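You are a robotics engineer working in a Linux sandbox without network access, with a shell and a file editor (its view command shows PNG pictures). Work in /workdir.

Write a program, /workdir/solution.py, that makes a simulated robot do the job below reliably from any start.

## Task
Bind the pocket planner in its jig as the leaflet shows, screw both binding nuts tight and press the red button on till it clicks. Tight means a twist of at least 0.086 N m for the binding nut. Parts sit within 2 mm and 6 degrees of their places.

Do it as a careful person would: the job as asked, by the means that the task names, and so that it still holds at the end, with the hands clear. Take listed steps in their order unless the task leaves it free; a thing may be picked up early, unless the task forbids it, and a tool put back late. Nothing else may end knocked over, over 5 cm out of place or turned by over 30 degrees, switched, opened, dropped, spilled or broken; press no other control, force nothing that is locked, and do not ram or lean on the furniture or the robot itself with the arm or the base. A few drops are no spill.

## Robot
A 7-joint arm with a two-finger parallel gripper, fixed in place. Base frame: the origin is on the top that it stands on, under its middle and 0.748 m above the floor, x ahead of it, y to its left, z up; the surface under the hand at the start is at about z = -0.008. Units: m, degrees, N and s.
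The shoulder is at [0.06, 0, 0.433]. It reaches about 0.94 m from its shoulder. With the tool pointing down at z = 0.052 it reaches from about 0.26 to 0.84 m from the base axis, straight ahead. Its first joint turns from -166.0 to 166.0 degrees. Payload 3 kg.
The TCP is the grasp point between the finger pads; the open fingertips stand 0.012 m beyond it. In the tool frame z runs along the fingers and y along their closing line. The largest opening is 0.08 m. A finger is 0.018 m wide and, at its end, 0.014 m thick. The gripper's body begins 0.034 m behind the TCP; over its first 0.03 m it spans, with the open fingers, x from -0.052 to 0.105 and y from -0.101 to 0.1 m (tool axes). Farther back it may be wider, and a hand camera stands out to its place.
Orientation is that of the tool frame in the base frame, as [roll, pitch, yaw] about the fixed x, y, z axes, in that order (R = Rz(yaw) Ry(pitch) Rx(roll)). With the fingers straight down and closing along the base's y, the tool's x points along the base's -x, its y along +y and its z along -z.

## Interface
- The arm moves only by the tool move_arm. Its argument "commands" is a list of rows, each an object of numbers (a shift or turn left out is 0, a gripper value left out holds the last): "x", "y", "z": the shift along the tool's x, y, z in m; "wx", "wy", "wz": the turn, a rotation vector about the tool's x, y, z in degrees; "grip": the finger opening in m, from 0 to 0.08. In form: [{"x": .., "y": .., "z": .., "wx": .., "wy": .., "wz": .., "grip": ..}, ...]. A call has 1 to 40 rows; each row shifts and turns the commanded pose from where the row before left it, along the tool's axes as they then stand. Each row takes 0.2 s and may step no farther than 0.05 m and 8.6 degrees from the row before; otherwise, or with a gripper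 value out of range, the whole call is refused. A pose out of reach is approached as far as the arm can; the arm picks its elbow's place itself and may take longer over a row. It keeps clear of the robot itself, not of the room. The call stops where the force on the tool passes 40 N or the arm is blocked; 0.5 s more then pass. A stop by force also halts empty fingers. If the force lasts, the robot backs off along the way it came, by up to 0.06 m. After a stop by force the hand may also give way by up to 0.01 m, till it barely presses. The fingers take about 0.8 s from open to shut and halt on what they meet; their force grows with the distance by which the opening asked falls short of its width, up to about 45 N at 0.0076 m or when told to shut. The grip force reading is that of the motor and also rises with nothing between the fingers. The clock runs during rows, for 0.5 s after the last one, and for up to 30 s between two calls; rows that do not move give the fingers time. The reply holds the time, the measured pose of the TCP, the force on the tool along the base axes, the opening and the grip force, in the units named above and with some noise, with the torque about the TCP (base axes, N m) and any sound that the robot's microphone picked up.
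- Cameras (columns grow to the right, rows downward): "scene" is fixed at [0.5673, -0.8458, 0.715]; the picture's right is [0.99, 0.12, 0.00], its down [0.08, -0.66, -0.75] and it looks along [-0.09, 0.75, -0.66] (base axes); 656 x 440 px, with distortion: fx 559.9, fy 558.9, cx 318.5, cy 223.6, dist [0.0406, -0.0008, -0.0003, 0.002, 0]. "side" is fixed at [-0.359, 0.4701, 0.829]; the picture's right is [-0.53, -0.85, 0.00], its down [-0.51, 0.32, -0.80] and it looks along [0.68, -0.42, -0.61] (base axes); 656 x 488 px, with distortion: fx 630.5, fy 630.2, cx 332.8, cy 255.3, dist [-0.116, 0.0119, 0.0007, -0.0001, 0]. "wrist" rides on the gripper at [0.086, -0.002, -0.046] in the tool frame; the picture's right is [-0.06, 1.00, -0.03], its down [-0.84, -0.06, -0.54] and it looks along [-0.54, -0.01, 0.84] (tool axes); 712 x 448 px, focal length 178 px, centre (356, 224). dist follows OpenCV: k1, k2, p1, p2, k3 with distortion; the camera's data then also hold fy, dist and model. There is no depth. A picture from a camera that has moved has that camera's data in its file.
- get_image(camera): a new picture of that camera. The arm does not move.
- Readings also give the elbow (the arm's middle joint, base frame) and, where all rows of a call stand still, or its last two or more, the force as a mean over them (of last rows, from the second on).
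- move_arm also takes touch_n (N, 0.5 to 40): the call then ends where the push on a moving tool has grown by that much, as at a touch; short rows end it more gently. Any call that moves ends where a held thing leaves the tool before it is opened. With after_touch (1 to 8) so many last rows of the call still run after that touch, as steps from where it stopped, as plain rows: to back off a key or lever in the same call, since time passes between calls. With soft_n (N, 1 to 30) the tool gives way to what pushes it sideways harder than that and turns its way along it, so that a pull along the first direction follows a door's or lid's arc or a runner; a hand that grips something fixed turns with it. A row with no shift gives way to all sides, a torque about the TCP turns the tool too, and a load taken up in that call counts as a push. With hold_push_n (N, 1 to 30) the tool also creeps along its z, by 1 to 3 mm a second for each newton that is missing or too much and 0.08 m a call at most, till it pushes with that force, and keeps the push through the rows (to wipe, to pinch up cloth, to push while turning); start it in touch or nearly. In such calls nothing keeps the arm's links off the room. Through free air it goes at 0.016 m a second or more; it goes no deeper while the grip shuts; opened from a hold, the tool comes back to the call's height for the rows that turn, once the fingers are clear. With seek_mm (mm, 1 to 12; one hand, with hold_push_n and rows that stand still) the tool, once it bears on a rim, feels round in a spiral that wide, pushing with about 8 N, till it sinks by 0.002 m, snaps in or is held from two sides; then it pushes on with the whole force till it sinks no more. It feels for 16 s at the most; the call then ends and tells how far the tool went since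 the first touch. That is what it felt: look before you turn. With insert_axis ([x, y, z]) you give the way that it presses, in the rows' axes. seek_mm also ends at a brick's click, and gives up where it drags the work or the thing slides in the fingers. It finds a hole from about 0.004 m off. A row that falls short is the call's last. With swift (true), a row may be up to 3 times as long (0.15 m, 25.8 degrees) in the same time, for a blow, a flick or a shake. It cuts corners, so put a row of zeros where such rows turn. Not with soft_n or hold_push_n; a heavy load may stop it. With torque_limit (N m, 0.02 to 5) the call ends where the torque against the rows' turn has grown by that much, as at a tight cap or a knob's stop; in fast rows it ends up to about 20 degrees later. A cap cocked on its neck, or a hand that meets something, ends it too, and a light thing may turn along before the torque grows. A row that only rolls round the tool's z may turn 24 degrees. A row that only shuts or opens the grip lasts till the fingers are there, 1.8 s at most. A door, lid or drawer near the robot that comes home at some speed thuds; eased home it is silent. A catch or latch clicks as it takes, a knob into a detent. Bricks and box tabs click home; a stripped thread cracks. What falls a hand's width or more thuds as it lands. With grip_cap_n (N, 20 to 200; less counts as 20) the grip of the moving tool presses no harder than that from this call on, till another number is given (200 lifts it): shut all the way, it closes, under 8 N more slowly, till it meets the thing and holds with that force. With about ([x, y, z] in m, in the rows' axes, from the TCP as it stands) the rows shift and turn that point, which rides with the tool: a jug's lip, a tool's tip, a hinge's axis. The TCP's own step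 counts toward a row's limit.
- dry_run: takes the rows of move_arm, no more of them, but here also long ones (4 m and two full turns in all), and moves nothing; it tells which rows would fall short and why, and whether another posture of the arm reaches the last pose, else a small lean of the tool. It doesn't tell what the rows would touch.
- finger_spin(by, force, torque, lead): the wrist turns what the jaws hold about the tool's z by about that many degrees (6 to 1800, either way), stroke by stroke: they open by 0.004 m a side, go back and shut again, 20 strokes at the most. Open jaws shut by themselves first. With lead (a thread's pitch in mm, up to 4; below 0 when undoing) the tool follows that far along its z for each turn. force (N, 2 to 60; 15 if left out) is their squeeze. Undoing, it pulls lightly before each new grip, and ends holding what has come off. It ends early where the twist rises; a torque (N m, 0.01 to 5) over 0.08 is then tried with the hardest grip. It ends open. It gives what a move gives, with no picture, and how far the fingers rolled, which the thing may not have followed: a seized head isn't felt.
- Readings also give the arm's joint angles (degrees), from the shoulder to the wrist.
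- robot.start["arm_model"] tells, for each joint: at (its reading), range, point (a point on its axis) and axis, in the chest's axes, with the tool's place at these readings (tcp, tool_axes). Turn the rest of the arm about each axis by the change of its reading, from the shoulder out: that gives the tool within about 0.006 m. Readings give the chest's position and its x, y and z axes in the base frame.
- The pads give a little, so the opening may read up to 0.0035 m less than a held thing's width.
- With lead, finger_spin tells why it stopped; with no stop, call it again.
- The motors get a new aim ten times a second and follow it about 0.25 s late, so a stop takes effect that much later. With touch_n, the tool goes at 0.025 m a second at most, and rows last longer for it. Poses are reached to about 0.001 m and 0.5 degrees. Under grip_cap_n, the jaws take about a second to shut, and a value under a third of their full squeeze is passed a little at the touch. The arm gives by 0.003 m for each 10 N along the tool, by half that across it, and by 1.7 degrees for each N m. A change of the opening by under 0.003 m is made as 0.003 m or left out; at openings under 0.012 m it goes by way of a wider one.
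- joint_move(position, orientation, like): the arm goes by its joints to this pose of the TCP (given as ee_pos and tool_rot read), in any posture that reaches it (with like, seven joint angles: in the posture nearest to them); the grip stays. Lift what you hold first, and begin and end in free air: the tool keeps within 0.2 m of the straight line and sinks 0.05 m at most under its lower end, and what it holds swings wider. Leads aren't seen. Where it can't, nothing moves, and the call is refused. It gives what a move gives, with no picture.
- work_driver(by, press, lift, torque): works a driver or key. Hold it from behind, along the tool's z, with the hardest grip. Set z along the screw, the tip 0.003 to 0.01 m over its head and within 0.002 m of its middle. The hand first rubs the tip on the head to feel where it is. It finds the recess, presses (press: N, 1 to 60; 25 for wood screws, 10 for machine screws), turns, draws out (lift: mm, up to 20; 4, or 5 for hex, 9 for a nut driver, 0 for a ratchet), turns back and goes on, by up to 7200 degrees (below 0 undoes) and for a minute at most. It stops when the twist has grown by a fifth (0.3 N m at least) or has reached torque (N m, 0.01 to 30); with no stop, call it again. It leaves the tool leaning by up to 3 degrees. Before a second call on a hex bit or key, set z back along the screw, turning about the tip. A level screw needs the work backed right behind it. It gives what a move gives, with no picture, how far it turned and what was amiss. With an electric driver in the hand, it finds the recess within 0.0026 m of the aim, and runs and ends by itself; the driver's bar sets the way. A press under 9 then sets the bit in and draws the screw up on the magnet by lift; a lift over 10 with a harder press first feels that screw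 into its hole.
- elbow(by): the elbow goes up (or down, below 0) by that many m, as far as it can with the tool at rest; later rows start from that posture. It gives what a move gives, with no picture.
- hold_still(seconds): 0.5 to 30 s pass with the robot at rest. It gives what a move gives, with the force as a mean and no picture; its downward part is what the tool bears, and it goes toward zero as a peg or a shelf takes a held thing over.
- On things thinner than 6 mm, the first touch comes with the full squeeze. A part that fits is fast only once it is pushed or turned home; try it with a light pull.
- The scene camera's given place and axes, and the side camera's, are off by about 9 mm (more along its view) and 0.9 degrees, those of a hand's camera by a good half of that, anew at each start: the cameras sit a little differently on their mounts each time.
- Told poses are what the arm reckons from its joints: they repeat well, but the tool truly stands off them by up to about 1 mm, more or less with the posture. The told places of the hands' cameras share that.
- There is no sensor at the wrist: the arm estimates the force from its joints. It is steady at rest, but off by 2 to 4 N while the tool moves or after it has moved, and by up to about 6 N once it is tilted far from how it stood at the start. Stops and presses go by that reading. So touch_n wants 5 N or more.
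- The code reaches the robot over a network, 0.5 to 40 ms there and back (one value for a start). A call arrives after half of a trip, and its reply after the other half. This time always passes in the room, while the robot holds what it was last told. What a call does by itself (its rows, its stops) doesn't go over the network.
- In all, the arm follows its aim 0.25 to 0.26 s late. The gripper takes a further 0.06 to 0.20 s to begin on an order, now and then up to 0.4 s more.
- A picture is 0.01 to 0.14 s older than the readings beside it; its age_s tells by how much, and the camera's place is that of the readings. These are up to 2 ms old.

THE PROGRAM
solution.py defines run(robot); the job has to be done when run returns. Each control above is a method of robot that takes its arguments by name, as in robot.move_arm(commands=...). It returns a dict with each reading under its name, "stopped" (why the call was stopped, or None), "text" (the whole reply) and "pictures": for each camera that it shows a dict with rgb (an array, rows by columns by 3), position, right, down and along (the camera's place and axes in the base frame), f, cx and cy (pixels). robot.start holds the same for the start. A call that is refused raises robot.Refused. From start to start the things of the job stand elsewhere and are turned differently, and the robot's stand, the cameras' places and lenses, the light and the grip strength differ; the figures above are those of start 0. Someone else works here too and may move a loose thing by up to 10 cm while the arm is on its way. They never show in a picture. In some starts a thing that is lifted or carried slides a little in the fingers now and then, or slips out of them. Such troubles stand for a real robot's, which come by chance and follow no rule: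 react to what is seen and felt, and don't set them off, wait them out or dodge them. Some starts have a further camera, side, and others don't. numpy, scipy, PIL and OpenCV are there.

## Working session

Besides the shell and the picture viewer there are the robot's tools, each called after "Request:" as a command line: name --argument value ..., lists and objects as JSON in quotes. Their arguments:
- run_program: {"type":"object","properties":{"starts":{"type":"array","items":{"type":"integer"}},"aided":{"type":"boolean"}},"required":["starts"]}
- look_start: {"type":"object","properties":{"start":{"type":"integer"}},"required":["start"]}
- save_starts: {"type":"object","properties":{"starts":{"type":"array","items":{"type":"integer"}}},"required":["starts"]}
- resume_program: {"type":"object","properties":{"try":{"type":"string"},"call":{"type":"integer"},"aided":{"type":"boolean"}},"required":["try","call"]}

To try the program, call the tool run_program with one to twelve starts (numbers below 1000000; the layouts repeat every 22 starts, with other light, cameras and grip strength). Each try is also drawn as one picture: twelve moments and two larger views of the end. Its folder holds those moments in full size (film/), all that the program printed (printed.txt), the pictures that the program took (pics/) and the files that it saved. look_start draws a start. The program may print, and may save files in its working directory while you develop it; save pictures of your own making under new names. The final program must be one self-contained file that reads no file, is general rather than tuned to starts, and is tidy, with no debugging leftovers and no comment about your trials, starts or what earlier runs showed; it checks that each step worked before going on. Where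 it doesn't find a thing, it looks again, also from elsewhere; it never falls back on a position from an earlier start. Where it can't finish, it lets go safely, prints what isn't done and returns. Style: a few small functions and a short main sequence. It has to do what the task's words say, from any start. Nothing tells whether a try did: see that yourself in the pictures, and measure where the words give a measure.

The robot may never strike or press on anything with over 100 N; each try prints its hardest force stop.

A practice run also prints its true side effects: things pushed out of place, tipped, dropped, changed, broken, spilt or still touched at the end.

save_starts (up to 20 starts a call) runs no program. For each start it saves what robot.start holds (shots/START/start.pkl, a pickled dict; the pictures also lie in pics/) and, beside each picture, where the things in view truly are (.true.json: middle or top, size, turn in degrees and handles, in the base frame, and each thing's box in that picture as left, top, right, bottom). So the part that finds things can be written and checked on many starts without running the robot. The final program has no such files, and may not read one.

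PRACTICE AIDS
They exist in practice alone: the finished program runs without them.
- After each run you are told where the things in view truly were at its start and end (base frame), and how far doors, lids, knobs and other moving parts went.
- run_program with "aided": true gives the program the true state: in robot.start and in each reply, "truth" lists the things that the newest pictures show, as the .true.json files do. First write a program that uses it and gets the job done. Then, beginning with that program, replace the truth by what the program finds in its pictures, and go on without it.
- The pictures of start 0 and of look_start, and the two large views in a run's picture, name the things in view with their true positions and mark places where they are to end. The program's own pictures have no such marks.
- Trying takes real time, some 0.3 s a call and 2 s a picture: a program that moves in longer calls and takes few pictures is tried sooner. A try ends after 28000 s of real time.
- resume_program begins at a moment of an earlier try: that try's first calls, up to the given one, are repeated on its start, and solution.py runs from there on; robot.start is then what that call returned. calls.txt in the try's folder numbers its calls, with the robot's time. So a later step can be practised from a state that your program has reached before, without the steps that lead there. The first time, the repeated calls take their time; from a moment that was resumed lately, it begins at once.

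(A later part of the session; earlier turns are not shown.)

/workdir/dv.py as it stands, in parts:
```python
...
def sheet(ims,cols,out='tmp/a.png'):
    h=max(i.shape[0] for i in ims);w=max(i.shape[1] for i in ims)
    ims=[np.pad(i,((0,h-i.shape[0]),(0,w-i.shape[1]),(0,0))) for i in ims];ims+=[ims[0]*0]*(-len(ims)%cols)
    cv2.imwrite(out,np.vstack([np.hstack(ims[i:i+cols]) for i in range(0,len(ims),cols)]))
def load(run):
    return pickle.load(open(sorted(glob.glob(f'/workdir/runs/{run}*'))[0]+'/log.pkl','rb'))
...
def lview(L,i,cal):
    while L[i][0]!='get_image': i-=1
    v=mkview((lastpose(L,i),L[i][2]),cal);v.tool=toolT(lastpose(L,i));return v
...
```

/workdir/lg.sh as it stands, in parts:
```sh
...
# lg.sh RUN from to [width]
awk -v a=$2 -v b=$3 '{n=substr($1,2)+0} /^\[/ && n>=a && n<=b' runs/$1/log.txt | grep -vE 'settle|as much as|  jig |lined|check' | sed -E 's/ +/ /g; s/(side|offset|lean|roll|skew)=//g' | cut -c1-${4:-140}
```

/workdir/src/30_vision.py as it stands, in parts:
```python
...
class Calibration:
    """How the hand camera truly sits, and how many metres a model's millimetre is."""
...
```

Request:
run_program --starts '[0,1,2,4,5,6,16,17,19,21]' --aided true

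```text
start 0: the program ran to its end; ended at 674 s after 436 calls; force stops 0; side effects: none; picture: runs/029_start0/film.png
truly, at the start (base frame, m): binding jig middle [0.551, -0.026, 0.008], turned 133.0 degrees; back cover middle [0.308, -0.072, 0.025], turned 53.0 degrees; page block middle [0.742, -0.358, 0.011], turned 9.0 degrees; pink divider middle [0.805, -0.227, 0.009], turned 124.0 degrees; page block middle [0.387, 0.143, 0.011], turned -52.0 degrees; purple divider middle [0.721, -0.189, 0.009], turned 145.0 degrees; page block middle [0.457, 0.074, 0.011], turned -54.0 degrees; green divider middle [0.646, -0.144, 0.009], turned 151.0 degrees; page block middle [0.32, 0.198, 0.011], turned -53.0 degrees; yellow divider middle [0.654, -0.32, 0.009], turned 175.0 degrees; page block middle [0.214, 0.089, 0.011], turned -51.0 degrees; orange divider middle [0.573, -0.269, 0.009], turned 143.0 degrees; front cover middle [0.282, 0.034, 0.012], turned 122.0 degrees; binding nut middle [0.403, -0.189, 0.005], turned 105.0 degrees; binding nut middle [0.479, -0.206, 0.005], turned 70.0 degrees; cover button middle [0.435, -0.199, 0.004], turned 132.0 degrees
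truly, at the end (base frame, m): binding jig middle [0.552, -0.027, 0.008], turned 133.0 degrees; back cover middle [0.552, -0.027, 0.04], turned -47.0 degrees; page block middle [0.551, -0.026, 0.04], turned -47.0 degrees; pink divider middle [0.549, -0.03, 0.026], turned -47.0 degrees; page block middle [0.552, -0.027, 0.029], turned -47.0 degrees; purple divider middle [0.548, -0.029, 0.032], turned -47.0 degrees; page block middle [0.552, -0.027, 0.024], turned -47.0 degrees; green divider middle [0.549, -0.029, 0.037], turned -46.0 degrees; page block middle [0.552, -0.026, 0.034], turned -47.0 degrees; yellow divider middle [0.549, -0.029, 0.042], turned -47.0 degrees; page block middle [0.551, -0.026, 0.045], turned -47.0 degrees; orange divider middle [0.549, -0.029, 0.048], turned -47.0 degrees; front cover middle [0.552, -0.027, 0.052], turned -47.0 degrees; binding nut middle [0.403, -0.189, 0.005], turned 105.0 degrees; binding nut middle [0.479, -0.206, 0.005], turned 70.0 degrees; cover button middle [0.435, -0.199, 0.004], turned 132.0 degrees

start 1: the program ran to its end; ended at 2150 s after 1483 calls; force stops 0; side effects: pl cards was pushed out of place; picture: runs/029_start1/film.png
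truly, at the start (base frame, m): binding jig middle [0.524, -0.124, 0.011], turned 130.0 degrees; back cover middle [0.264, -0.076, 0.027], turned 119.0 degrees; page block middle [0.34, 0.17, 0.012], turned 114.0 degrees; pink divider middle [0.568, -0.367, 0.01], turned -51.0 degrees; page block middle [0.384, 0.092, 0.012], turned 117.0 degrees; purple divider middle [0.508, -0.302, 0.01], turned 132.0 degrees; page block middle [0.629, -0.431, 0.012], turned -53.0 degrees; green divider middle [0.672, -0.285, 0.01], turned -67.0 degrees; page block middle [0.227, 0.094, 0.012], turned 120.0 degrees; yellow divider middle [0.621, -0.212, 0.01], turned -73.0 degrees; page block middle [0.438, 0.028, 0.012], turned 122.0 degrees; orange divider middle [0.732, -0.347, 0.01], turned -72.0 degrees; front cover middle [0.271, 0.021, 0.013], turned -54.0 degrees; binding nut middle [0.336, -0.19, 0.007], turned -145.0 degrees; binding nut middle [0.372, -0.254, 0.007], turned 0.0 degrees; cover button middle [0.401, -0.275, 0.006], turned -33.0 degrees
truly, at the end (base frame, m): binding jig middle [0.523, -0.122, 0.011], turned 131.0 degrees; back cover middle [0.523, -0.122, 0.044], turned -50.0 degrees; page block middle [0.524, -0.122, 0.044], turned -50.0 degrees; pink divider middle [0.519, -0.125, 0.053], turned -50.0 degrees; page block middle [0.523, -0.122, 0.033], turned -50.0 degrees; purple divider middle [0.521, -0.125, 0.036], turned -50.0 degrees; page block middle [0.524, -0.122, 0.039], turned -50.0 degrees; green divider middle [0.52, -0.125, 0.042], turned -50.0 degrees; page block middle [0.523, -0.123, 0.05], turned -51.0 degrees; yellow divider middle [0.519, -0.125, 0.03], turned -50.0 degrees; page block middle [0.523, -0.122, 0.028], turned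 -49.0 degrees; orange divider middle [0.521, -0.125, 0.047], turned -50.0 degrees; front cover middle [0.523, -0.123, 0.057], turned -49.0 degrees; binding nut middle [0.336, -0.19, 0.007], turned -145.0 degrees; binding nut middle [0.372, -0.254, 0.007], turned 0.0 degrees; cover button middle [0.401, -0.275, 0.006], turned -33.0 degrees
page block: it slipped out of the fingers
green divider: it slipped out of the fingers
green divider: the green divider can't be taken
green divider: the green divider can't be taken
green divider: the green divider can't be taken
green divider: the green divider can't be taken
orange divider: the arm fell short
orange divider: stopped in row 3: the arm was blocked; the commanded pose is now the measured one

start 2: the program ran to its end; ended at 596 s after 399 calls; force stops 0; side effects: none; picture: runs/029_start2/film.png
truly, at the start (base frame, m): binding jig middle [0.47, 0.03, 0.012], turned -139.0 degrees; back cover middle [0.467, 0.334, 0.027], turned -121.0 degrees; page block middle [0.721, 0.276, 0.012], turned -141.0 degrees; pink divider middle [0.336, -0.148, 0.01], turned -106.0 degrees; page block middle [0.193, -0.192, 0.012], turned 81.0 degrees; purple divider middle [0.237, -0.035, 0.01], turned -105.0 degrees; page block middle [0.59, 0.179, 0.012], turned -146.0 degrees; green divider middle [0.219, -0.109, 0.01], turned 80.0 degrees; page block middle [0.651, 0.227, 0.012], turned 30.0 degrees; yellow divider middle [0.362, -0.076, 0.01], turned -109.0 degrees; page block middle [0.578, 0.327, 0.012], turned 25.0 degrees; orange divider middle [0.316, -0.227, 0.01], turned -115.0 degrees; front cover middle [0.64, 0.379, 0.013], turned 22.0 degrees; binding nut middle [0.383, 0.166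, 0.008], turned 2.0 degrees; binding nut middle [0.301, 0.139, 0.008], turned 143.0 degrees; cover button middle [0.345, 0.168, 0.007], turned 74.0 degrees
truly, at the end (base frame, m): binding jig middle [0.47, 0.03, 0.012], turned -139.0 degrees; back cover middle [0.47, 0.029, 0.047], turned -139.0 degrees; page block middle [0.471, 0.029, 0.047], turned -139.0 degrees; pink divider middle [0.467, 0.032, 0.032], turned -139.0 degrees; page block middle [0.471, 0.029, 0.053], turned -139.0 degrees; purple divider middle [0.467, 0.032, 0.038], turned -139.0 degrees; page block middle [0.47, 0.029, 0.03], turned -139.0 degrees; green divider middle [0.468, 0.033, 0.044], turned -139.0 degrees; page block middle [0.47, 0.029, 0.035], turned -139.0 degrees; yellow divider middle [0.467, 0.032, 0.05], turned -139.0 degrees; page block middle [0.47, 0.029, 0.041], turned -139.0 degrees; orange divider middle [0.467, 0.032, 0.056], turned -139.0 degrees; front cover middle [0.47, 0.029, 0.06], turned -138.0 degrees; binding nut middle [0.383, 0.166, 0.008], turned 2.0 degrees; binding nut middle [0.301, 0.139, 0.008], turned 143.0 degrees; cover button middle [0.345, 0.168, 0.007], turned 74.0 degrees

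start 4: the program ran to its end; ended at 1011 s after 595 calls; force stops 0; side effects: none; picture: runs/029_start4/film.png
truly, at the start (base frame, m): binding jig middle [0.451, 0.393, 0.008], turned 5.0 degrees; back cover middle [0.328, 0.251, 0.028], turned -84.0 degrees; page block middle [0.125, 0.4, 0.008], turned 16.0 degrees; pink divider middle [0.602, 0.411, 0.007], turned -180.0 degrees; page block middle [0.14, 0.271, 0.008], turned 6.0 degrees; purple divider middle [0.624, 0.266, 0.007], turned -9.0 degrees; page block middle [0.298, 0.417, 0.008], turned 12.0 degrees; green divider middle [0.704, 0.284, 0.007], turned -6.0 degrees; page block middle [0.789, 0.299, 0.008], turned 8.0 degrees; yellow divider middle [0.773, 0.431, 0.007], turned -176.0 degrees; page block middle [0.226, 0.274, 0.008], turned -175.0 degrees; orange divider middle [0.691, 0.421, 0.007], turned -167.0 degrees; front cover middle [0.213, 0.406, 0.009], turned -2.0 degrees; binding nut middle [0.422, 0.23, 0.004], turned -16.0 degrees; binding nut middle [0.551, 0.246, -0.004], turned 129.0 degrees; cover button middle [0.495, 0.213, 0.003], turned -151.0 degrees
truly, at the end (base frame, m): binding jig middle [0.451, 0.393, 0.008], turned 5.0 degrees; back cover middle [0.451, 0.393, 0.042], turned 5.0 degrees; page block middle [0.45, 0.393, 0.036], turned 5.0 degrees; pink divider middle [0.451, 0.389, 0.028], turned 5.0 degrees; page block middle [0.14, 0.271, 0.008], turned 6.0 degrees; purple divider middle [0.451, 0.389, 0.033], turned 5.0 degrees; page block middle [0.451, 0.393, 0.025], turned 5.0 degrees; green divider middle [0.45, 0.389, 0.039], turned 5.0 degrees; page block middle [0.45, 0.393, 0.042], turned 5.0 degrees; yellow divider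 middle [0.725, 0.362, 0.003], turned -175.0 degrees; page block middle [0.451, 0.393, 0.03], turned 5.0 degrees; orange divider middle [0.683, 0.378, 0.007], turned 151.0 degrees; front cover middle [0.213, 0.406, 0.009], turned -2.0 degrees; binding nut middle [0.422, 0.23, 0.004], turned -16.0 degrees; binding nut middle [0.551, 0.246, -0.004], turned 129.0 degrees; cover button middle [0.495, 0.213, 0.003], turned -151.0 degrees
yellow divider: the yellow divider is out of reach
yellow divider: the yellow divider can't be taken
dges[:, :3])), cv2.INTER_NEAREST) == 0
           ~~~~~~^^^^^^^^^^^^^^^^^^^^^^^^^^^^^^^^^^^^^^^^^^^^^^^^^^^^^^^^^^^^^^^^^^^^
  File "solution.py", line 184, in sample
    grid = pixels.astype(np.float32).reshape(len(pixels), -1, 2)
ValueError: cannot reshape array of size 0 into shape (0,newaxis,2)

start 5: the program ran to its end; ended at 742 s after 507 calls; force stops 0; side effects: none; picture: runs/029_start5/film.png
truly, at the start (base frame, m): binding jig middle [0.334, -0.434, 0.011], turned -103.0 degrees; back cover middle [0.244, -0.27, 0.031], turned 95.0 degrees; page block middle [0.217, -0.762, 0.011], turned 115.0 degrees; pink divider middle [0.194, -0.596, 0.01], turned 92.0 degrees; page block middle [0.377, -0.172, 0.011], turned 88.0 degrees; purple divider middle [0.327, -0.579, 0.01], turned -104.0 degrees; page block middle [0.382, -0.259, 0.011], turned 104.0 degrees; green divider middle [0.204, -0.677, 0.01], turned 107.0 degrees; page block middle [0.228, -0.101, 0.011], turned 99.0 degrees; yellow divider middle [0.34, -0.665, 0.01], turned -92.0 degrees; page block middle [0.364, -0.087, 0.011], turned 98.0 degrees; orange divider middle [0.346, -0.754, 0.01], turned 102.0 degrees; front cover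 middle [0.238, -0.189, 0.013], turned 106.0 degrees; binding nut middle [0.152, -0.365, 0.007], turned -30.0 degrees; binding nut middle [0.171, -0.395, 0.007], turned 171.0 degrees; cover button middle [0.148, -0.444, 0.006], turned -173.0 degrees
truly, at the end (base frame, m): binding jig middle [0.334, -0.434, 0.011], turned -103.0 degrees; back cover middle [0.334, -0.434, 0.045], turned -102.0 degrees; page block middle [0.334, -0.434, 0.039], turned -102.0 degrees; pink divider middle [0.331, -0.433, 0.042], turned -103.0 degrees; page block middle [0.335, -0.434, 0.034], turned -102.0 degrees; purple divider middle [0.331, -0.433, 0.037], turned -102.0 degrees; page block middle [0.334, -0.434, 0.028], turned -102.0 degrees; green divider middle [0.331, -0.434, 0.048], turned -102.0 degrees; page block middle [0.334, -0.435, 0.051], turned -103.0 degrees; yellow divider middle [0.331, -0.433, 0.031], turned -102.0 degrees; page block middle [0.335, -0.434, 0.045], turned -103.0 degrees; orange divider middle [0.331, -0.433, 0.054], turned -102.0 degrees; front cover middle [0.334, -0.435, 0.058], turned -103.0 degrees; binding nut middle [0.152, -0.365, 0.007], turned -30.0 degrees; binding nut middle [0.171, -0.395, 0.007], turned 171.0 degrees; cover button middle [0.148, -0.444, 0.006], turned -173.0 degrees

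start 6: the program ran to its end; ended at 635 s after 434 calls; force stops 0; side effects: none; picture: runs/029_start6/film.png
truly, at the start (base frame, m): binding jig middle [0.263, 0.355, 0.009], turned -89.0 degrees; back cover middle [0.171, 0.498, 0.03], turned -156.0 degrees; page block middle [0.286, 0.695, 0.012], turned 115.0 degrees; pink divider middle [0.345, 0.114, 0.011], turned -79.0 degrees; page block middle [0.213, 0.018, 0.012], turned -100.0 degrees; purple divider middle [0.192, 0.191, 0.011], turned -91.0 degrees; page block middle [0.307, 0.52, 0.012], turned -82.0 degrees; green divider middle [0.203, 0.108, 0.011], turned 82.0 degrees; page block middle [0.142, 0.678, 0.012], turned -96.0 degrees; yellow divider middle [0.355, 0.024, 0.011], turned -88.0 degrees; page block middle [0.149, 0.591, 0.012], turned -73.0 degrees; orange divider middle [0.332, 0.209, 0.011], turned -90.0 degrees; front cover middle [0.291, 0.611, 0.013], turned -79.0 degrees; binding nut middle [0.107, 0.378, 0.007], turned -114.0 degrees; binding nut middle [0.127, 0.293, 0.007], turned 173.0 degrees; cover button middle [0.107, 0.341, 0.006], turned -158.0 degrees
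truly, at the end (base frame, m): binding jig middle [0.263, 0.355, 0.009], turned -89.0 degrees; back cover middle [0.263, 0.355, 0.041], turned -89.0 degrees; page block middle [0.264, 0.356, 0.036], turned -88.0 degrees; pink divider middle [0.26, 0.355, 0.028], turned -89.0 degrees; page block middle [0.263, 0.355, 0.046], turned -89.0 degrees; purple divider middle [0.259, 0.356, 0.033], turned -88.0 degrees; page block middle [0.263, 0.355, 0.025], turned -89.0 degrees; green divider middle [0.26, 0.356, 0.038], turned -88.0 degrees; page block middle [0.264, 0.355, 0.041], turned -88.0 degrees; yellow divider middle [0.26, 0.356, 0.043], turned -89.0 degrees; page block middle [0.263, 0.355, 0.03], turned -89.0 degrees; orange divider middle [0.26, 0.355, 0.049], turned -88.0 degrees; front cover middle [0.264, 0.355, 0.053], turned -89.0 degrees; binding nut middle [0.107, 0.378, 0.007], turned -114.0 degrees; binding nut middle [0.127, 0.293, 0.007], turned 173.0 degrees; cover button middle [0.107, 0.341, 0.006], turned -158.0 degrees

start 16: the program ran to its end; ended at 583 s after 430 calls; force stops 0; side effects: none; picture: runs/029_start16/film.png
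truly, at the start (base frame, m): binding jig middle [0.35, 0.378, 0.007], turned 8.0 degrees; back cover middle [0.212, 0.276, 0.029], turned 10.0 degrees; page block middle [0.029, 0.403, 0.009], turned -20.0 degrees; pink divider middle [0.699, 0.398, 0.008], turned 163.0 degrees; page block middle [0.696, 0.257, 0.009], turned -17.0 degrees; purple divider middle [0.603, 0.255, 0.008], turned -18.0 degrees; page block middle [0.213, 0.408, 0.009], turned -8.0 degrees; green divider middle [0.608, 0.401, 0.008], turned -13.0 degrees; page block middle [0.031, 0.26, 0.009], turned -10.0 degrees; yellow divider middle [0.504, 0.263, 0.008], turned 10.0 degrees; page block middle [0.125, 0.267, 0.009], turned 10.0 degrees; orange divider middle [0.514, 0.407, 0.008], turned -9.0 degrees; front cover middle [0.12, 0.406, 0.011], turned -9.0 degrees; binding nut middle [0.308, 0.193, -0.004], turned -166.0 degrees; binding nut middle [0.38, 0.244, 0.004], turned -37.0 degrees; cover button middle [0.419, 0.233, 0.003], turned 162.0 degrees
truly, at the end (base frame, m): binding jig middle [0.35, 0.378, 0.007], turned 8.0 degrees; back cover middle [0.351, 0.379, 0.04], turned 8.0 degrees; page block middle [0.351, 0.379, 0.029], turned 8.0 degrees; pink divider middle [0.352, 0.374, 0.026], turned 8.0 degrees; page block middle [0.351, 0.379, 0.034], turned 8.0 degrees; purple divider middle [0.352, 0.374, 0.032], turned 8.0 degrees; page block middle [0.351, 0.379, 0.024], turned 8.0 degrees; green divider middle [0.352, 0.375, 0.037], turned 8.0 degrees; page block middle [0.352, 0.379, 0.045], turned 8.0 degrees; yellow divider middle [0.352, 0.374, 0.043], turned 7.0 degrees; page block middle [0.351, 0.379, 0.04], turned 8.0 degrees; orange divider middle [0.352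, 0.375, 0.048], turned 8.0 degrees; front cover middle [0.352, 0.378, 0.052], turned 8.0 degrees; binding nut middle [0.308, 0.193, -0.004], turned -166.0 degrees; binding nut middle [0.38, 0.244, 0.004], turned -37.0 degrees; cover button middle [0.419, 0.233, 0.003], turned 162.0 degrees

start 17: the program ran to its end; ended at 605 s after 426 calls; force stops 0; side effects: none; picture: runs/029_start17/film.png
truly, at the start (base frame, m): binding jig middle [0.538, -0.05, 0.01], turned -59.0 degrees; back cover middle [0.314, -0.061, 0.027], turned 156.0 degrees; page block middle [0.323, 0.211, 0.012], turned 130.0 degrees; pink divider middle [0.535, -0.26, 0.011], turned 121.0 degrees; page block middle [0.397, 0.153, 0.012], turned 151.0 degrees; purple divider middle [0.777, -0.27, 0.011], turned -40.0 degrees; page block middle [0.456, 0.083, 0.012], turned -53.0 degrees; green divider middle [0.634, -0.15, 0.011], turned 138.0 degrees; page block middle [0.678, -0.377, 0.012], turned -46.0 degrees; yellow divider middle [0.709, -0.209, 0.011], turned 149.0 degrees; page block middle [0.288, 0.041, 0.012], turned -56.0 degrees; orange divider middle [0.603, -0.324, 0.011], turned -73.0 degrees; front cover middle [0.226, 0.107, 0.014], turned 123.0 degrees; binding nut middle [0.412, -0.074, 0.007], turned -14.0 degrees; binding nut middle [0.465, -0.179, 0.007], turned 86.0 degrees; cover button middle [0.418, -0.199, -0.002], turned -37.0 degrees
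truly, at the end (base frame, m): binding jig middle [0.538, -0.05, 0.01], turned -59.0 degrees; back cover middle [0.539, -0.051, 0.042], turned -59.0 degrees; page block middle [0.539, -0.051, 0.037], turned -59.0 degrees; pink divider middle [0.536, -0.053, 0.05], turned -58.0 degrees; page block middle [0.539, -0.05, 0.031], turned -59.0 degrees; purple divider middle [0.536, -0.052, 0.039], turned -59.0 degrees; page block middle [0.539, -0.05, 0.026], turned -59.0 degrees; green divider middle [0.536, -0.053, 0.034], turned -59.0 degrees; page block middle [0.538, -0.051, 0.042], turned -59.0 degrees; yellow divider middle [0.535, -0.053, 0.029], turned -59.0 degrees; page block middle [0.539, -0.051, 0.047], turned -59.0 degrees; orange divider middle [0.536, -0.053, 0.045], turned -59.0 degrees; front cover middle [0.539, -0.05, 0.054], turned -59.0 degrees; binding nut middle [0.412, -0.074, 0.007], turned -14.0 degrees; binding nut middle [0.465, -0.179, 0.007], turned 86.0 degrees; cover button middle [0.418, -0.199, -0.002], turned -37.0 degrees

start 19: the program ran to its end; ended at 591 s after 411 calls; force stops 0; side effects: none; picture: runs/029_start19/film.png
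truly, at the start (base frame, m): binding jig middle [0.387, 0.378, 0.014], turned -7.0 degrees; back cover middle [0.238, 0.275, 0.034], turned 178.0 degrees; page block middle [0.725, 0.261, 0.015], turned 32.0 degrees; pink divider middle [0.545, 0.251, 0.014], turned 10.0 degrees; page block middle [0.153, 0.407, 0.015], turned 5.0 degrees; purple divider middle [0.639, 0.397, 0.014], turned 149.0 degrees; page block middle [0.245, 0.409, 0.015], turned -168.0 degrees; green divider middle [0.548, 0.399, 0.014], turned 169.0 degrees; page block middle [0.071, 0.262, 0.015], turned -8.0 degrees; yellow divider middle [0.63, 0.256, 0.014], turned 15.0 degrees; page block middle [0.16, 0.266, 0.015], turned 174.0 degrees; orange divider middle [0.721, 0.395, 0.014], turned 156.0 degrees; front cover middle [0.066, 0.4, 0.017], turned -7.0 degrees; binding nut middle [0.367, 0.237, 0.011], turned -16.0 degrees; binding nut middle [0.455, 0.2, 0.006], turned -3.0 degrees; cover button middle [0.401, 0.248, 0.01], turned -2.0 degrees
truly, at the end (base frame, m): binding jig middle [0.388, 0.379, 0.014], turned -6.0 degrees; back cover middle [0.387, 0.38, 0.046], turned -6.0 degrees; page block middle [0.387, 0.38, 0.041], turned -6.0 degrees; pink divider middle [0.387, 0.376, 0.033], turned -6.0 degrees; page block middle [0.387, 0.38, 0.035], turned -6.0 degrees; purple divider middle [0.386, 0.376, 0.038], turned -6.0 degrees; page block middle [0.387, 0.379, 0.03], turned -7.0 degrees; green divider middle [0.387, 0.376, 0.043], turned -6.0 degrees; page block middle [0.388, 0.38, 0.051], turned -6.0 degrees; yellow divider middle [0.387, 0.376, 0.049], turned -6.0 degrees; page block middle [0.387, 0.38, 0.046], turned -6.0 degrees; orange divider middle [0.387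, 0.376, 0.054], turned -6.0 degrees; front cover middle [0.387, 0.38, 0.058], turned -6.0 degrees; binding nut middle [0.367, 0.237, 0.011], turned -16.0 degrees; binding nut middle [0.455, 0.2, 0.006], turned -3.0 degrees; cover button middle [0.401, 0.248, 0.01], turned -2.0 degrees

start 21: the program ran to its end; ended at 3345 s after 1298 calls; force stops 0; side effects: pl pages was pushed out of place; picture: runs/029_start21/film.png
truly, at the start (base frame, m): binding jig middle [0.347, 0.305, 0.008], turned -95.0 degrees; back cover middle [0.179, 0.516, 0.022], turned -116.0 degrees; page block middle [0.395, 0.69, 0.008], turned 90.0 degrees; pink divider middle [0.395, 0.076, 0.007], turned -99.0 degrees; page block middle [0.39, 0.612, 0.008], turned -97.0 degrees; purple divider middle [0.269, 0.163, 0.007], turned -92.0 degrees; page block middle [0.389, 0.528, 0.008], turned 81.0 degrees; green divider middle [0.268, 0.075, 0.007], turned 87.0 degrees; page block middle [0.26, -0.01, 0.008], turned 86.0 degrees; yellow divider middle [0.403, 0.155, 0.007], turned 84.0 degrees; page block middle [0.259, 0.62, 0.008], turned -87.0 degrees; orange divider middle [0.398, -0.012, 0.007], turned 95.0 degrees; front cover middle [0.259, 0.702, 0.009], turned 91.0 degrees; binding nut middle [0.18, 0.357, -0.004], turned -71.0 degrees; binding nut middle [0.231, 0.4, 0.004], turned -175.0 degrees; cover button middle [0.226, 0.308, 0.003], turned 107.0 degrees
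truly, at the end (base frame, m): binding jig middle [0.347, 0.305, 0.008], turned -95.0 degrees; back cover middle [0.348, 0.304, 0.042], turned -95.0 degrees; page block middle [0.348, 0.305, 0.042], turned -94.0 degrees; pink divider middle [0.344, 0.305, 0.028], turned -95.0 degrees; page block middle [0.347, 0.305, 0.031], turned -95.0 degrees; purple divider middle [0.343, 0.305, 0.034], turned -95.0 degrees; page block middle [0.348, 0.304, 0.025], turned -95.0 degrees; green divider middle [0.343, 0.305, 0.039], turned -95.0 degrees; page block middle [0.347, 0.304, 0.048], turned -95.0 degrees; yellow divider middle [0.38, 0.147, 0.007], turned 82.0 degrees; page block middle [0.347, 0.304, 0.037], turned -95.0 degrees; orange divider middle [0.344, 0.305, 0.045], turned -95.0 degrees; front cover middle [0.329, 0.859, 0.009], turned 91.0 degrees; binding nut middle [0.18, 0.357, -0.004], turned -71.0 degrees; binding nut middle [0.231, 0.4, 0.004], turned -175.0 degrees; cover button middle [0.226, 0.308, 0.003], turned 107.0 degrees
page block: it slipped out of the fingers
page block: it slipped out of the fingers
page block: it slipped out of the fingers
orange divider: the arm fell short
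orange divider: the orange divider is out of reach
orange divider: the orange divider is out of reach
orange divider: the orange divider is out of reach
orange divider: the orange divider is out of reach
dges[:, :3])), cv2.INTER_NEAREST) == 0
           ~~~~~~^^^^^^^^^^^^^^^^^^^^^^^^^^^^^^^^^^^^^^^^^^^^^^^^^^^^^^^^^^^^^^^^^^^^
  File "solution.py", line 184, in sample
    grid = pixels.astype(np.float32).reshape(len(pixels), -1, 2)
ValueError: cannot reshape array of size 0 into shape (0,newaxis,2)
```

```bash
cd /workdir; cat > ev.sh <<'E'
#!/bin/sh
# ev.sh RUN from to : events
awk -v a=$2 -v b=$3 '{n=substr($1,2)+0} /^\[/ && n>=a && n<=b' runs/$1/log.txt | grep -E '==|plan|drag|TROUBLE|blocked|Refused|staged|limit|recognise|SOUND|tamp|found|mount|spin|press' | sed -E 's/ +/ /g; s/(side|offset|lean|roll|skew)=//g; s/, /,/g; s/recognise/rec/; s/Grasp//' | cut -c1-${4:-90}
E
chmod +x ev.sh; ./ev.sh 029_start4 300 600 | head -50; echo; ./ev.sh 029_start5 330 520
```

```text
[301] rec 0 [(190,0,0)]
[303] plan (-90,42,20,-4) r 0.8241 tilt [-0.08 0.15] z 15.02
[305] drag [0. 0. 1.55] [11. 0.] 30 180 tilt [-0.08 0.15] z 15.02
[318] rec 0 [(190,5,0)]
[320] plan (-90,42,20,-4) r 0.8194 tilt [0.04 0.29] z 15.46
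[322] drag [-0. 0. 1.55] [11. -0.] 30 180 tilt [0.04 0.29] z 15.46
[335] rec 0 [(190,5,0),(185,5,0)]
[337] plan (-90,42,20,-4) r 0.8217 tilt [-0.03 0.13] z 15.08
[344] blocked 3.135
[350] rec 0 [(190,0,0),(180,5,0),(175,5,0)]
[352] plan (-90,23,10,0) r 0.795 tilt [-0.09 0.05] z 15.29
[354] drag [-0. 0. 1.55] [33. 0.] 30 180 tilt [-0.09 0.05] z 15.29
[367] rec 6 [(160,85,35),(100,30,15)]
[367] TROUBLE the yellow divider is out of reach
[374] == yellow divider
[389] rec 45 [(115,10,15)]
[391] drag [ 0. -0. 1.55] [ 0. -32.97] 30 1.776e-15 tilt [-15.45 2.24] z 14.93
[404] rec 0 [(160,25,5),(105,25,0)]
[406] drag [-0. 0. 1.55] [32.58 0.03] 30 150 tilt [-9.13 0.28] z 12.79
[419] rec 45 [(120,5,15)]
[421] drag [ 0. -0. 1.55] [ -0. -32.99] 15 1.776e-15 tilt [-18.27 1.34] z 13.09
[434] rec 0 [(160,30,5)]
[436] drag [ 0. -0. 1.55] [ 0. 33.] 10 0 tilt [-7.57 0.4 ] z 12.7
[447] rec 45 []
[451] rec 45 []
[465] rec 0 [(170,0,5)]
[467] drag [0. 0. 1.55] [-0. 33.] 10 330 tilt [-7.09 0.21] z 13.05
[480] rec 45 []
[484] rec 0 [(165,15,5)]
[486] drag [-0. -0. 1.55] [32.62 -0.02] 10 330 tilt [-8.68 -0.19] z 11.9
[499] rec 0 [(170,0,5)]
[501] drag [0. 0. 1.55] [ 0. 33.] 10 330 tilt [-7.52 -0.08] z 12.04
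[514] rec 0 [(175,20,5)]
[516] drag [-0. -0. 1.55] [32.71 -0.06] 10 -30 tilt [-7.58 -0.74] z 12.61
[529] rec 0 [(165,10,5)]
[531] drag [0. 0. 1.55] [32.7 -0.01] 0 270 tilt [-7.73 -0.18] z 11.88
[544] rec 0 [(180,0,5),(175,0,5)]
[546] drag [-0. 0. 1.55] [ -0. -33.] 1.207e-06 270 tilt [-7.68 -0.13] z 11.85
[559] rec 0 [(165,25,5),(160,25,5)]
[561] drag [-0. -0. 1.55] [-0. 33.] 10 330 tilt [-7.2 0.07] z 12.44
[574] rec 0 [(165,25,5)]
[576] drag [0. 0. 1.55] [ -0. -33.] 0 270 tilt [-7.35 0.1 ] z 12.29
[584] TROUBLE the yellow divider can't be taken
[591] == yellow divider

[337] == orange divider
[342] rec 0 [(185,0,0)]
[344] plan (-90,0,0,0) r 0.7751 tilt [ 0.15 -0.14] z 15.43
[346] drag [ 0. -0. 1.56] [33. 0.] 30 -210 tilt [ 0.15 -0.14] z 15.43
[359] rec 0 [(165,25,5)]
[361] plan (-90,12,0,8) r 0.7765 tilt [-9.09 1.24] z 14.29
[368] blocked 9.063
[374] rec 0 [(180,0,5)]
[376] drag [-0. 0. 1.56] [32.55 0.02] 15 -210 tilt [-9.42 0.17] z 13.42
[389] rec 0 [(185,5,5)]
[391] plan (-90,0,0,0) r 0.7762 tilt [-6.92 -3.6 ] z 14.42
[398] blocked 8.693
[404] rec 0 [(185,0,5)]
[407] plan (90,-42,0,0) r 0.7698 tilt [-6.83 -3.41] z 14.33
[409] drag [0. 0. 1.56] [10.92 -0.08] 15 -180 tilt [-6.83 -3.41] z 14.33
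[422] rec 0 [(185,5,5),(180,5,5)]
[424] plan (-90,0,0,0) r 0.7722 tilt [-6.97 -2.81] z 13.63
[431] blocked 10.34
[437] rec 0 [(180,0,5)]
[439] plan (-90,-42,0,0) r 0.7717 tilt [-7.42 -2.85] z 13.39
[458] rec 0 [(190,0,0)]
[460] plan (-90,0,0,0) r 0.4138 tilt [-0.72 0.03] z 15.99
[481] == front cover
[486] rec 0 [(155,0,0)]
[488] plan (-90,0,0,0) r 0.2594 tilt [-0.03 -0.43] z 16.28
```

```bash
cd /workdir && ./ev.sh 029_start1 80 1500 | grep -v ' rec ' | head -42; echo; ./ev.sh 029_start21 80 1300 | grep -v ' rec ' | head -52
```

```text
[80] == page block
[87] plan (-90,0,0,0) r 0.3792 tilt [0.36 0.27] z 16.71
[108] == yellow divider
[115] plan (-90,0,0,0) r 0.6041 tilt [ 0.17 -0.35] z 16.23
[135] == page block
[142] plan (-90,0,0,0) r 0.3371 tilt [0.08 0.15] z 16.64
[151] TROUBLE it slipped out of the fingers
[158] == page block
[165] plan (90,0,0,0) r 0.4051 tilt [ 0.58 11.96] z 12.01
[190] == purple divider
[197] plan (-90,0,0,0) r 0.5398 tilt [ 0.54 -0.01] z 15.9
[225] == page block
[232] plan (-90,0,0,0) r 0.7141 tilt [-1. 0.07] z 16.42
[251] == green divider
[258] plan (-90,0,0,0) r 0.6783 tilt [0.04 0.19] z 16.04
[267] TROUBLE it slipped out of the fingers
[272] == green divider
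[279] plan (-90,-42,0,8) r 0.5824 tilt [-7.94 -0.52] z 16.13
[281] drag [0. 0. 1.54] [32.68 -0.04] 0 -90 tilt [-7.94 -0.52] z 16.13
[296] drag [0. 0. 1.54] [ 0. 33.] 8.538e-07 -90 tilt [13.23 -0.47] z 7.564
[311] drag [0. 0. 1.54] [ -0. -33.] 0 -90 tilt [12.98 -0.45] z 7.281
[326] drag [0. 0. 1.54] [-0. 33.] 0 -90 tilt [13.76 -0.29] z 7.573
[341] drag [0. 0. 1.54] [ 0. 33.] 0 -90 tilt [13.26 -0.51] z 7.605
[356] drag [ 0. -0. 1.54] [ -0. -33.] 0 -90 tilt [12.95 -0.31] z 7.524
[371] drag [0. 0. 1.54] [ 0. -33.] 0 -90 tilt [12.94 -0.03] z 7.629
[386] drag [-0. -0. 1.54] [ 0. 33.] 0 -90 tilt [13.52 -0.1 ] z 7.333
[401] drag [-0. -0. 1.54] [-0. 33.] 8.538e-07 -90 tilt [13.64 -0.46] z 7.83
[416] drag [ 0. -0. 1.54] [-32.09 0. ] 0 -90 tilt [13.38 0.02] z 7.343
[431] drag [-0. -0. 1.54] [ -0. -33.] 1.207e-06 -90 tilt [ 9.66 -0.04] z 5.296
[446] drag [-0. -0. 1.54] [ -0. -33.] 0 -90 tilt [9.77 0.75] z 6.205
[454] TROUBLE the green divider can't be taken
[461] == green divider
[468] plan (-90,42,0,-8) r 0.5871 tilt [9.49 1.03] z 6.526
[470] drag [0. 0. 1.54] [10.85 -0.03] 0 -90 tilt [9.49 1.03] z 6.526
[485] plan (-90,42,0,-8) r 0.5872 tilt [10.17 1.08] z 6.975
[492] blocked 12.52
[500] plan (-90,42,0,-8) r 0.6088 tilt [10.07 1.02] z 7.107
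[502] drag [0. 0. 1.54] [32.49 -0.11] 0 -90 tilt [10.07 1.02] z 7.107
[517] drag [0. 0. 1.54] [ 0. -33.] 0 -90 tilt [13.94 -0.31] z 7.704
[532] drag [0. 0. 1.54] [-31.98 -0.06] 0 -90 tilt [14.11 -0.43] z 7.908
[547] plan (-90,0,0,-8) r 0.5868 tilt [ 8.13 -1.6 ] z 5.139
[549] drag [0. 0. 1.54] [32.67 0.13] 0 -90 tilt [ 8.13 -1.6 ] z 5.139

[106] == page block
[113] plan (-90,0,0,0) r 0.6221 tilt [-0.72 -0.2 ] z 14.83
[122] TROUBLE it slipped out of the fingers
[129] == page block
[136] plan (-90,0,0,0) r 0.6196 tilt [-0.61 -0.13] z 14.94
[163] tamp -0.3796
[163] == pink divider
[170] plan (-90,0,0,0) r 0.3478 tilt [-0.08 -0.15] z 14.88
[194] == page block
[201] plan (-90,0,0,0) r 0.6957 tilt [-0.3 -0.19] z 15.3
[210] TROUBLE it slipped out of the fingers
[217] == page block
[224] plan (-90,0,0,0) r 0.6936 tilt [ 0.09 -0.12] z 15.16
[245] == purple divider
[252] plan (-90,0,0,0) r 0.2684 tilt [-0.92 0.53] z 14.62
[277] == page block
[284] plan (-90,0,0,0) r 0.6517 tilt [-0.57 -0.2 ] z 15.06
[293] TROUBLE it slipped out of the fingers
[298] == page block
[305] drag [-0. 0. 4.16] [-29.85 0.02] 0 270 tilt [24.43 0.08] z 12.75
[320] drag [-0. 0. 4.16] [-0. 33.] 8.538e-07 270 tilt [25.2 0.15] z 12.14
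[339] drag [-0. 0. 4.16] [-30.11 -0.07] 0 270 tilt [23.43 -0.27] z 12.47
[354] drag [-0. 0. 4.16] [ 0. 33.] 0 270 tilt [24.35 0.11] z 11.86
[373] drag [-0. 0. 4.16] [-30.27 -0.03] 0 270 tilt [22.84 -0.12] z 12.42
[388] drag [0. 0. 4.16] [ 0. -33.] 0 270 tilt [23.53 0.19] z 11.37
[403] drag [-0. 0. 4.16] [-30.08 -0.05] 0 270 tilt [23.55 -0.19] z 11.58
[418] plan (-90,0,0,0) r 0.5216 tilt [0.24 0.27] z 0.5199
[420] drag [0. 0. 4.16] [-33. 0.] 0 270 tilt [0.24 0.27] z 0.5199
[435] plan (-90,0,0,0) r 0.5226 tilt [ 0.4 -0.09] z 0.6121
[456] == green divider
[463] plan (-90,-23,-10,0) r 0.2177 tilt [ 0.15 -0.02] z 14.57
[493] == page block
[500] plan (-90,0,0,0) r 0.7669 tilt [-0.43 -0.4 ] z 14.83
[526] == yellow divider
[533] plan (-90,0,0,0) r 0.3337 tilt [ 0.21 -0.15] z 14.63
[552] == page block
[559] plan (-90,-23,-10,0) r 0.2012 tilt [-0.73 0. ] z 14.84
[580] == orange divider
[582] Refused swing [32.9,15.2,7.6,141.3,11.8,32.5,34.9]
[583] staged [47.5,15.3,-6.2,140.9,18.7,33.5,29.8]
[583] Refused swing [47.5,15.3,-6.2,140.9,18.7,33.5,29.8]
[584] staged [50.2,15.4,-8.7,140.9,19.9,33.7,28.9]
[584] Refused swing [50.2,15.4,-8.7,140.9,19.9,33.7,28.9]
[585] staged [57.3,15.9,-15.5,140.6,23.2,34.4,26.6]
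[618] plan (-90,0,0,0) r 0.4903 tilt [-8.44 -3.99] z 61.74
[655] drag [20.8 41.6 1.56] [-23.25 4.19] 0 -60 tilt [40.67 7.23] z -35.18
[660] TROUBLE the arm fell short
[667] == orange divider
[681] plan (-90,42,35,0) r 0.5639 tilt [ 3.1 46.98] z -6.505
[693] drag [ 0. 41.6 1.56] [-0. -6.11] 0 -90 tilt [ 1.73 56.28] z -7.352
[713] drag [-20.8 -41.6 1.56] [0. 6.14] 0 -90 tilt [ -5.21 -56.06] z -8.718
[769] drag [ 20.8 -41.6 1.56] [-0. 15.68] 0 -90 tilt [ 9.31 -49.75] z -5.227
```

```bash
cd /workdir && ./ev.sh 029_start21 580 660 | grep -v -E 'Refused|staged'; grep -E 'stock|read' runs/029_start21/log.txt | cut -c1-420; python3 - <<'E'
from dv import *
L=load('029_start21')
idx=[i for i in range(580,620) if L[i][0]=='get_image'];print(idx)
print([(t['name'][:6],t['centre'],t['tilt']) for t in L[idx[0]][2]['truth'] if t['name'][:6] in('orange','yellow')])
print(L[581][0],L[581][1] if L[581][0]!='move_arm' else '',L[582][:2],L[586][2]['ee_pos'] if 'ee_pos' in L[586][2] else '')
sheet([lview(L,i,Calibration()).rgb[...,::-1] for i in (idx[0],idx[1],idx[-2],302)],2)
E
```

```text
[580] == orange divider
[588] rec 45 []
[592] rec 45 []
[604] rec 45 []
[608] rec 45 []
[612] rec 45 []
[616] rec 45 [(75,120,5),(70,115,0)]
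[618] plan (-90,0,0,0) r 0.4903 tilt [-8.44 -3.99] z 61.74
[628] rec 45 []
[632] rec 45 []
[636] rec 45 []
[640] rec 45 []
[644] rec 45 []
[648] rec 45 []
[652] rec 45 [(95,105,45),(80,110,35)]
[655] drag [20.8 41.6 1.56] [-23.25 4.19] 0 -60 tilt [40.67 7.23] z -35.18
[660] TROUBLE the arm fell short
[35] read 0.7314 [2 1 0 3 4]
[45] read 0.6745 [0 1 2 3 4]
[45] stock 12 [('cover', 95, 16, 0.26), ('cover', 93, 22, 0.17), ('page', 97, 100, 0.31), ('page', 95, 100, 0.24), ('page', 95, 100, 0.24), ('page', 95, 91, 0.25), ('page', 95, 87, 0.25), ('pink', 98, 100, 0.51), ('purple', 93, 100, 0.36), ('green', 95, 97, 0.3), ('yellow', 94, 100, 1.02), ('orange', 70, 8, 1.01)] []
[587, 591, 595, 599, 601, 603, 607, 611, 615]
[('yellow', [0.403, 0.155, 0.007], 0), ('orange', [0.344, 0.305, 0.045], 0)]
move_arm  ('joint_move', {'position': [0.3908544464118278, 0.30117967004581175, 0.18], 'orientation': [180.0, -11.999999999999991, 175.15055073602485], 'like': [37.60593351413338, 17.6, 3.8, 135.65, 5.9, 36.25, 17.45]}) [-0.1544, 0.3227, 0.0941]
```

View /workdir/tmp/a.png

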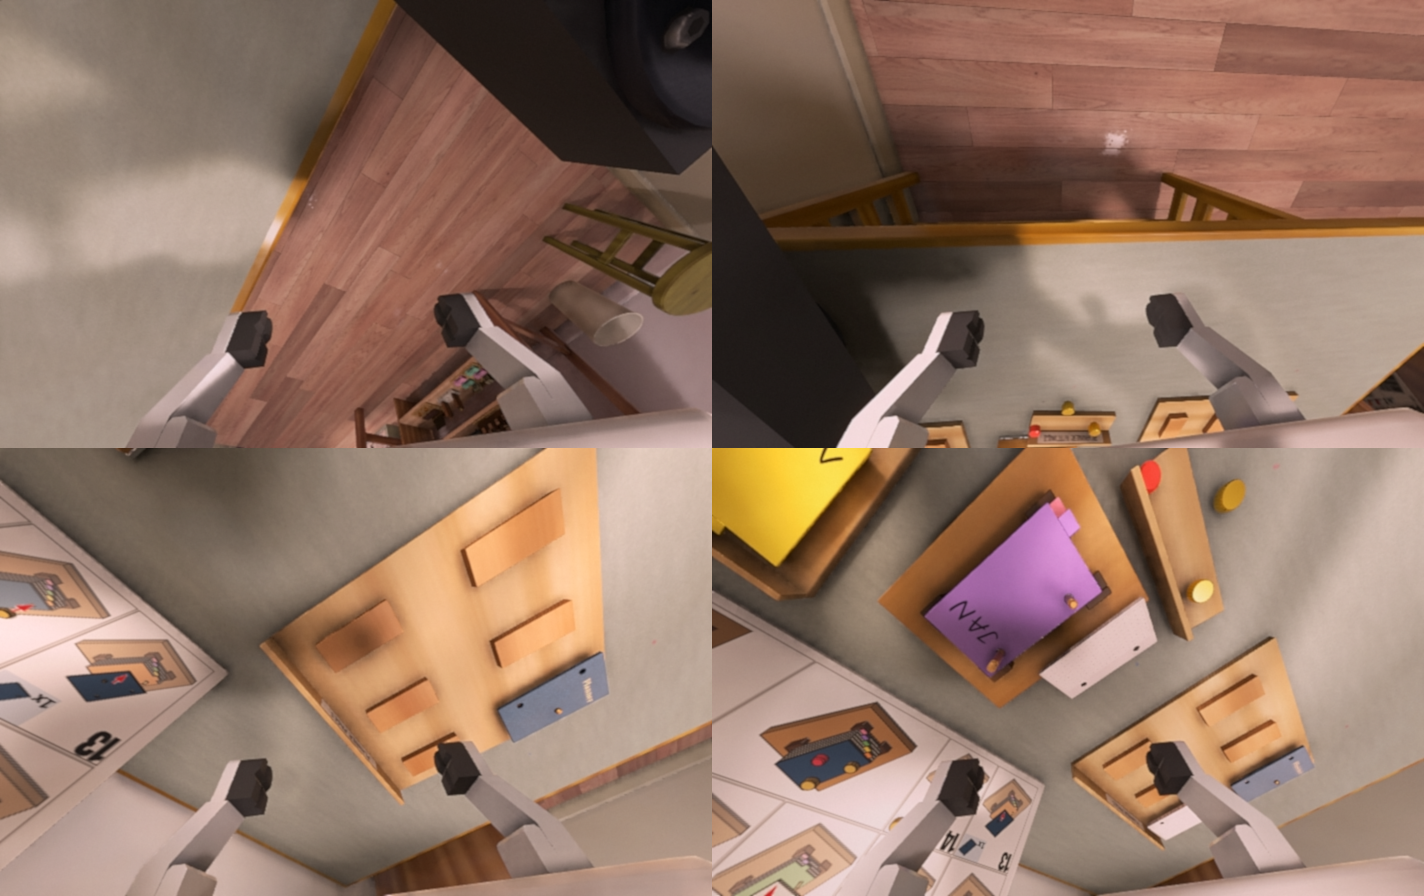

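```bash
cd /workdir && python3 - <<'E'
from dv import *
import re
R=[]
for f in sorted(glob.glob('runs/02[0-9]*/log.txt')):
    t=open(f).read();l=[x for x in t.split('\n') if ' stock ' in x]
    if l:
        s=eval(l[-1][l[-1].index('[('):l[-1].index(')]')+2])
        if len(s[0])==4: print(f[5:-8],len(l),[round(float(x),2) for x in re.findall(r'read (\S+)',t)],'body',min(e[1] for e in s),'cov',[e[2] for e in s[:2]],'det',min(e[2] for e in s[2:]),'tint',[e[3] for e in s[7:]],max(e[3] for e in s[:7]))
L=load('029_start21');idx=[i for i in range(24,46) if L[i][0]=='get_image'];print(idx)
sheet([lview(L,i,Calibration()).rgb[...,::-1] for i in idx[-6::2]+[idx[-3]]],2)
E
```

```text
021_start20 1 [0.38] body 86 cov [50, 70] det 97 tint [0.36, 0.19, 0.32, 0.65, 0.71] 0.31
023_start14 1 [0.36] body 71 cov [77, 64] det 91 tint [0.17, 0.14, 0.35, 0.92, 0.9] 0.22
025_start0 1 [0.25] body 88 cov [60, 100] det 70 tint [0.41, 0.4, 0.35, 0.41, 0.5] 0.22
025_start1 1 [0.51] body 83 cov [72, 31] det 77 tint [0.39, 0.16, 0.12, 0.33, 0.34] 0.31
025_start11 1 [0.25] body 85 cov [25, 20] det 72 tint [0.32, 0.25, 0.31, 0.26, 0.16] 0.18
025_start12 1 [0.39] body 88 cov [87, 41] det 79 tint [0.15, 0.21, 0.21, 0.24, 0.22] 0.19
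025_start17 1 [0.8] body 85 cov [22, 100] det 77 tint [0.42, 0.29, 0.33, 0.54, 0.63] 0.26
025_start2 1 [0.52] body 76 cov [29, 29] det 100 tint [0.23, 0.2, 0.15, 0.19, 0.44] 0.23
025_start20 1 [0.36] body 81 cov [87, 50] det 91 tint [0.35, 0.19, 0.32, 0.66, 0.71] 0.3
025_start21 1 [0.74, 0.69] body 70 cov [29, 25] det 6 tint [0.51, 0.36, 0.35, 0.91, 1.02] 0.31
025_start4 1 [0.27] body 89 cov [81, 41] det 100 tint [0.09, 0.2, 0.09, 0.24, 0.25] 0.38
025_start6 1 [0.3] body 86 cov [29, 95] det 87 tint [0.12, 0.24, 0.13, 0.15, 0.12] 0.29
026_start20 1 [0.33] body 83 cov [97, 54] det 93 tint [0.35, 0.18, 0.32, 0.66, 0.7] 0.31
027_start12 1 [0.47] body 90 cov [50, 95] det 79 tint [0.14, 0.21, 0.22, 0.23, 0.22] 0.22
027_start20 1 [0.37] body 85 cov [77, 52] det 97 tint [0.36, 0.18, 0.31, 0.66, 0.71] 0.31
029_start0 1 [0.29] body 84 cov [58, 97] det 83 tint [0.4, 0.39, 0.35, 0.41, 0.5] 0.2
029_start1 1 [0.51] body 81 cov [100, 25] det 77 tint [0.39, 0.17, 0.14, 0.33, 0.35] 0.37
029_start16 1 [0.34] body 81 cov [87, 33] det 41 tint [0.16, 0.19, 0.17, 0.18, 0.29] 0.36
029_start17 1 [0.8, 0.82, 0.78] body 86 cov [6, 83] det 72 tint [0.43, 0.29, 0.25, 0.46, 0.63] 0.29
029_start19 1 [0.4] body 86 cov [62, 58] det 70 tint [0.24, 0.14, 0.37, 0.36, 0.31] 0.35
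029_start2 1 [0.51] body 80 cov [20, 39] det 100 tint [0.23, 0.18, 0.17, 0.19, 0.43] 0.23
029_start21 1 [0.73, 0.67] body 70 cov [16, 22] det 8 tint [0.51, 0.36, 0.3, 1.02, 1.01] 0.31
029_start4 1 [0.3] body 89 cov [79, 45] det 100 tint [0.11, 0.21, 0.1, 0.24, 0.26] 0.25
029_start5 1 [0.76] body 83 cov [35, 95] det 85 tint [0.17, 0.24, 0.3, 0.26, 0.14] 0.3
029_start6 1 [0.31] body 81 cov [93, 29] det 87 tint [0.12, 0.25, 0.13, 0.17, 0.21] 0.32
[24, 28, 32, 34, 38, 42, 44]
```

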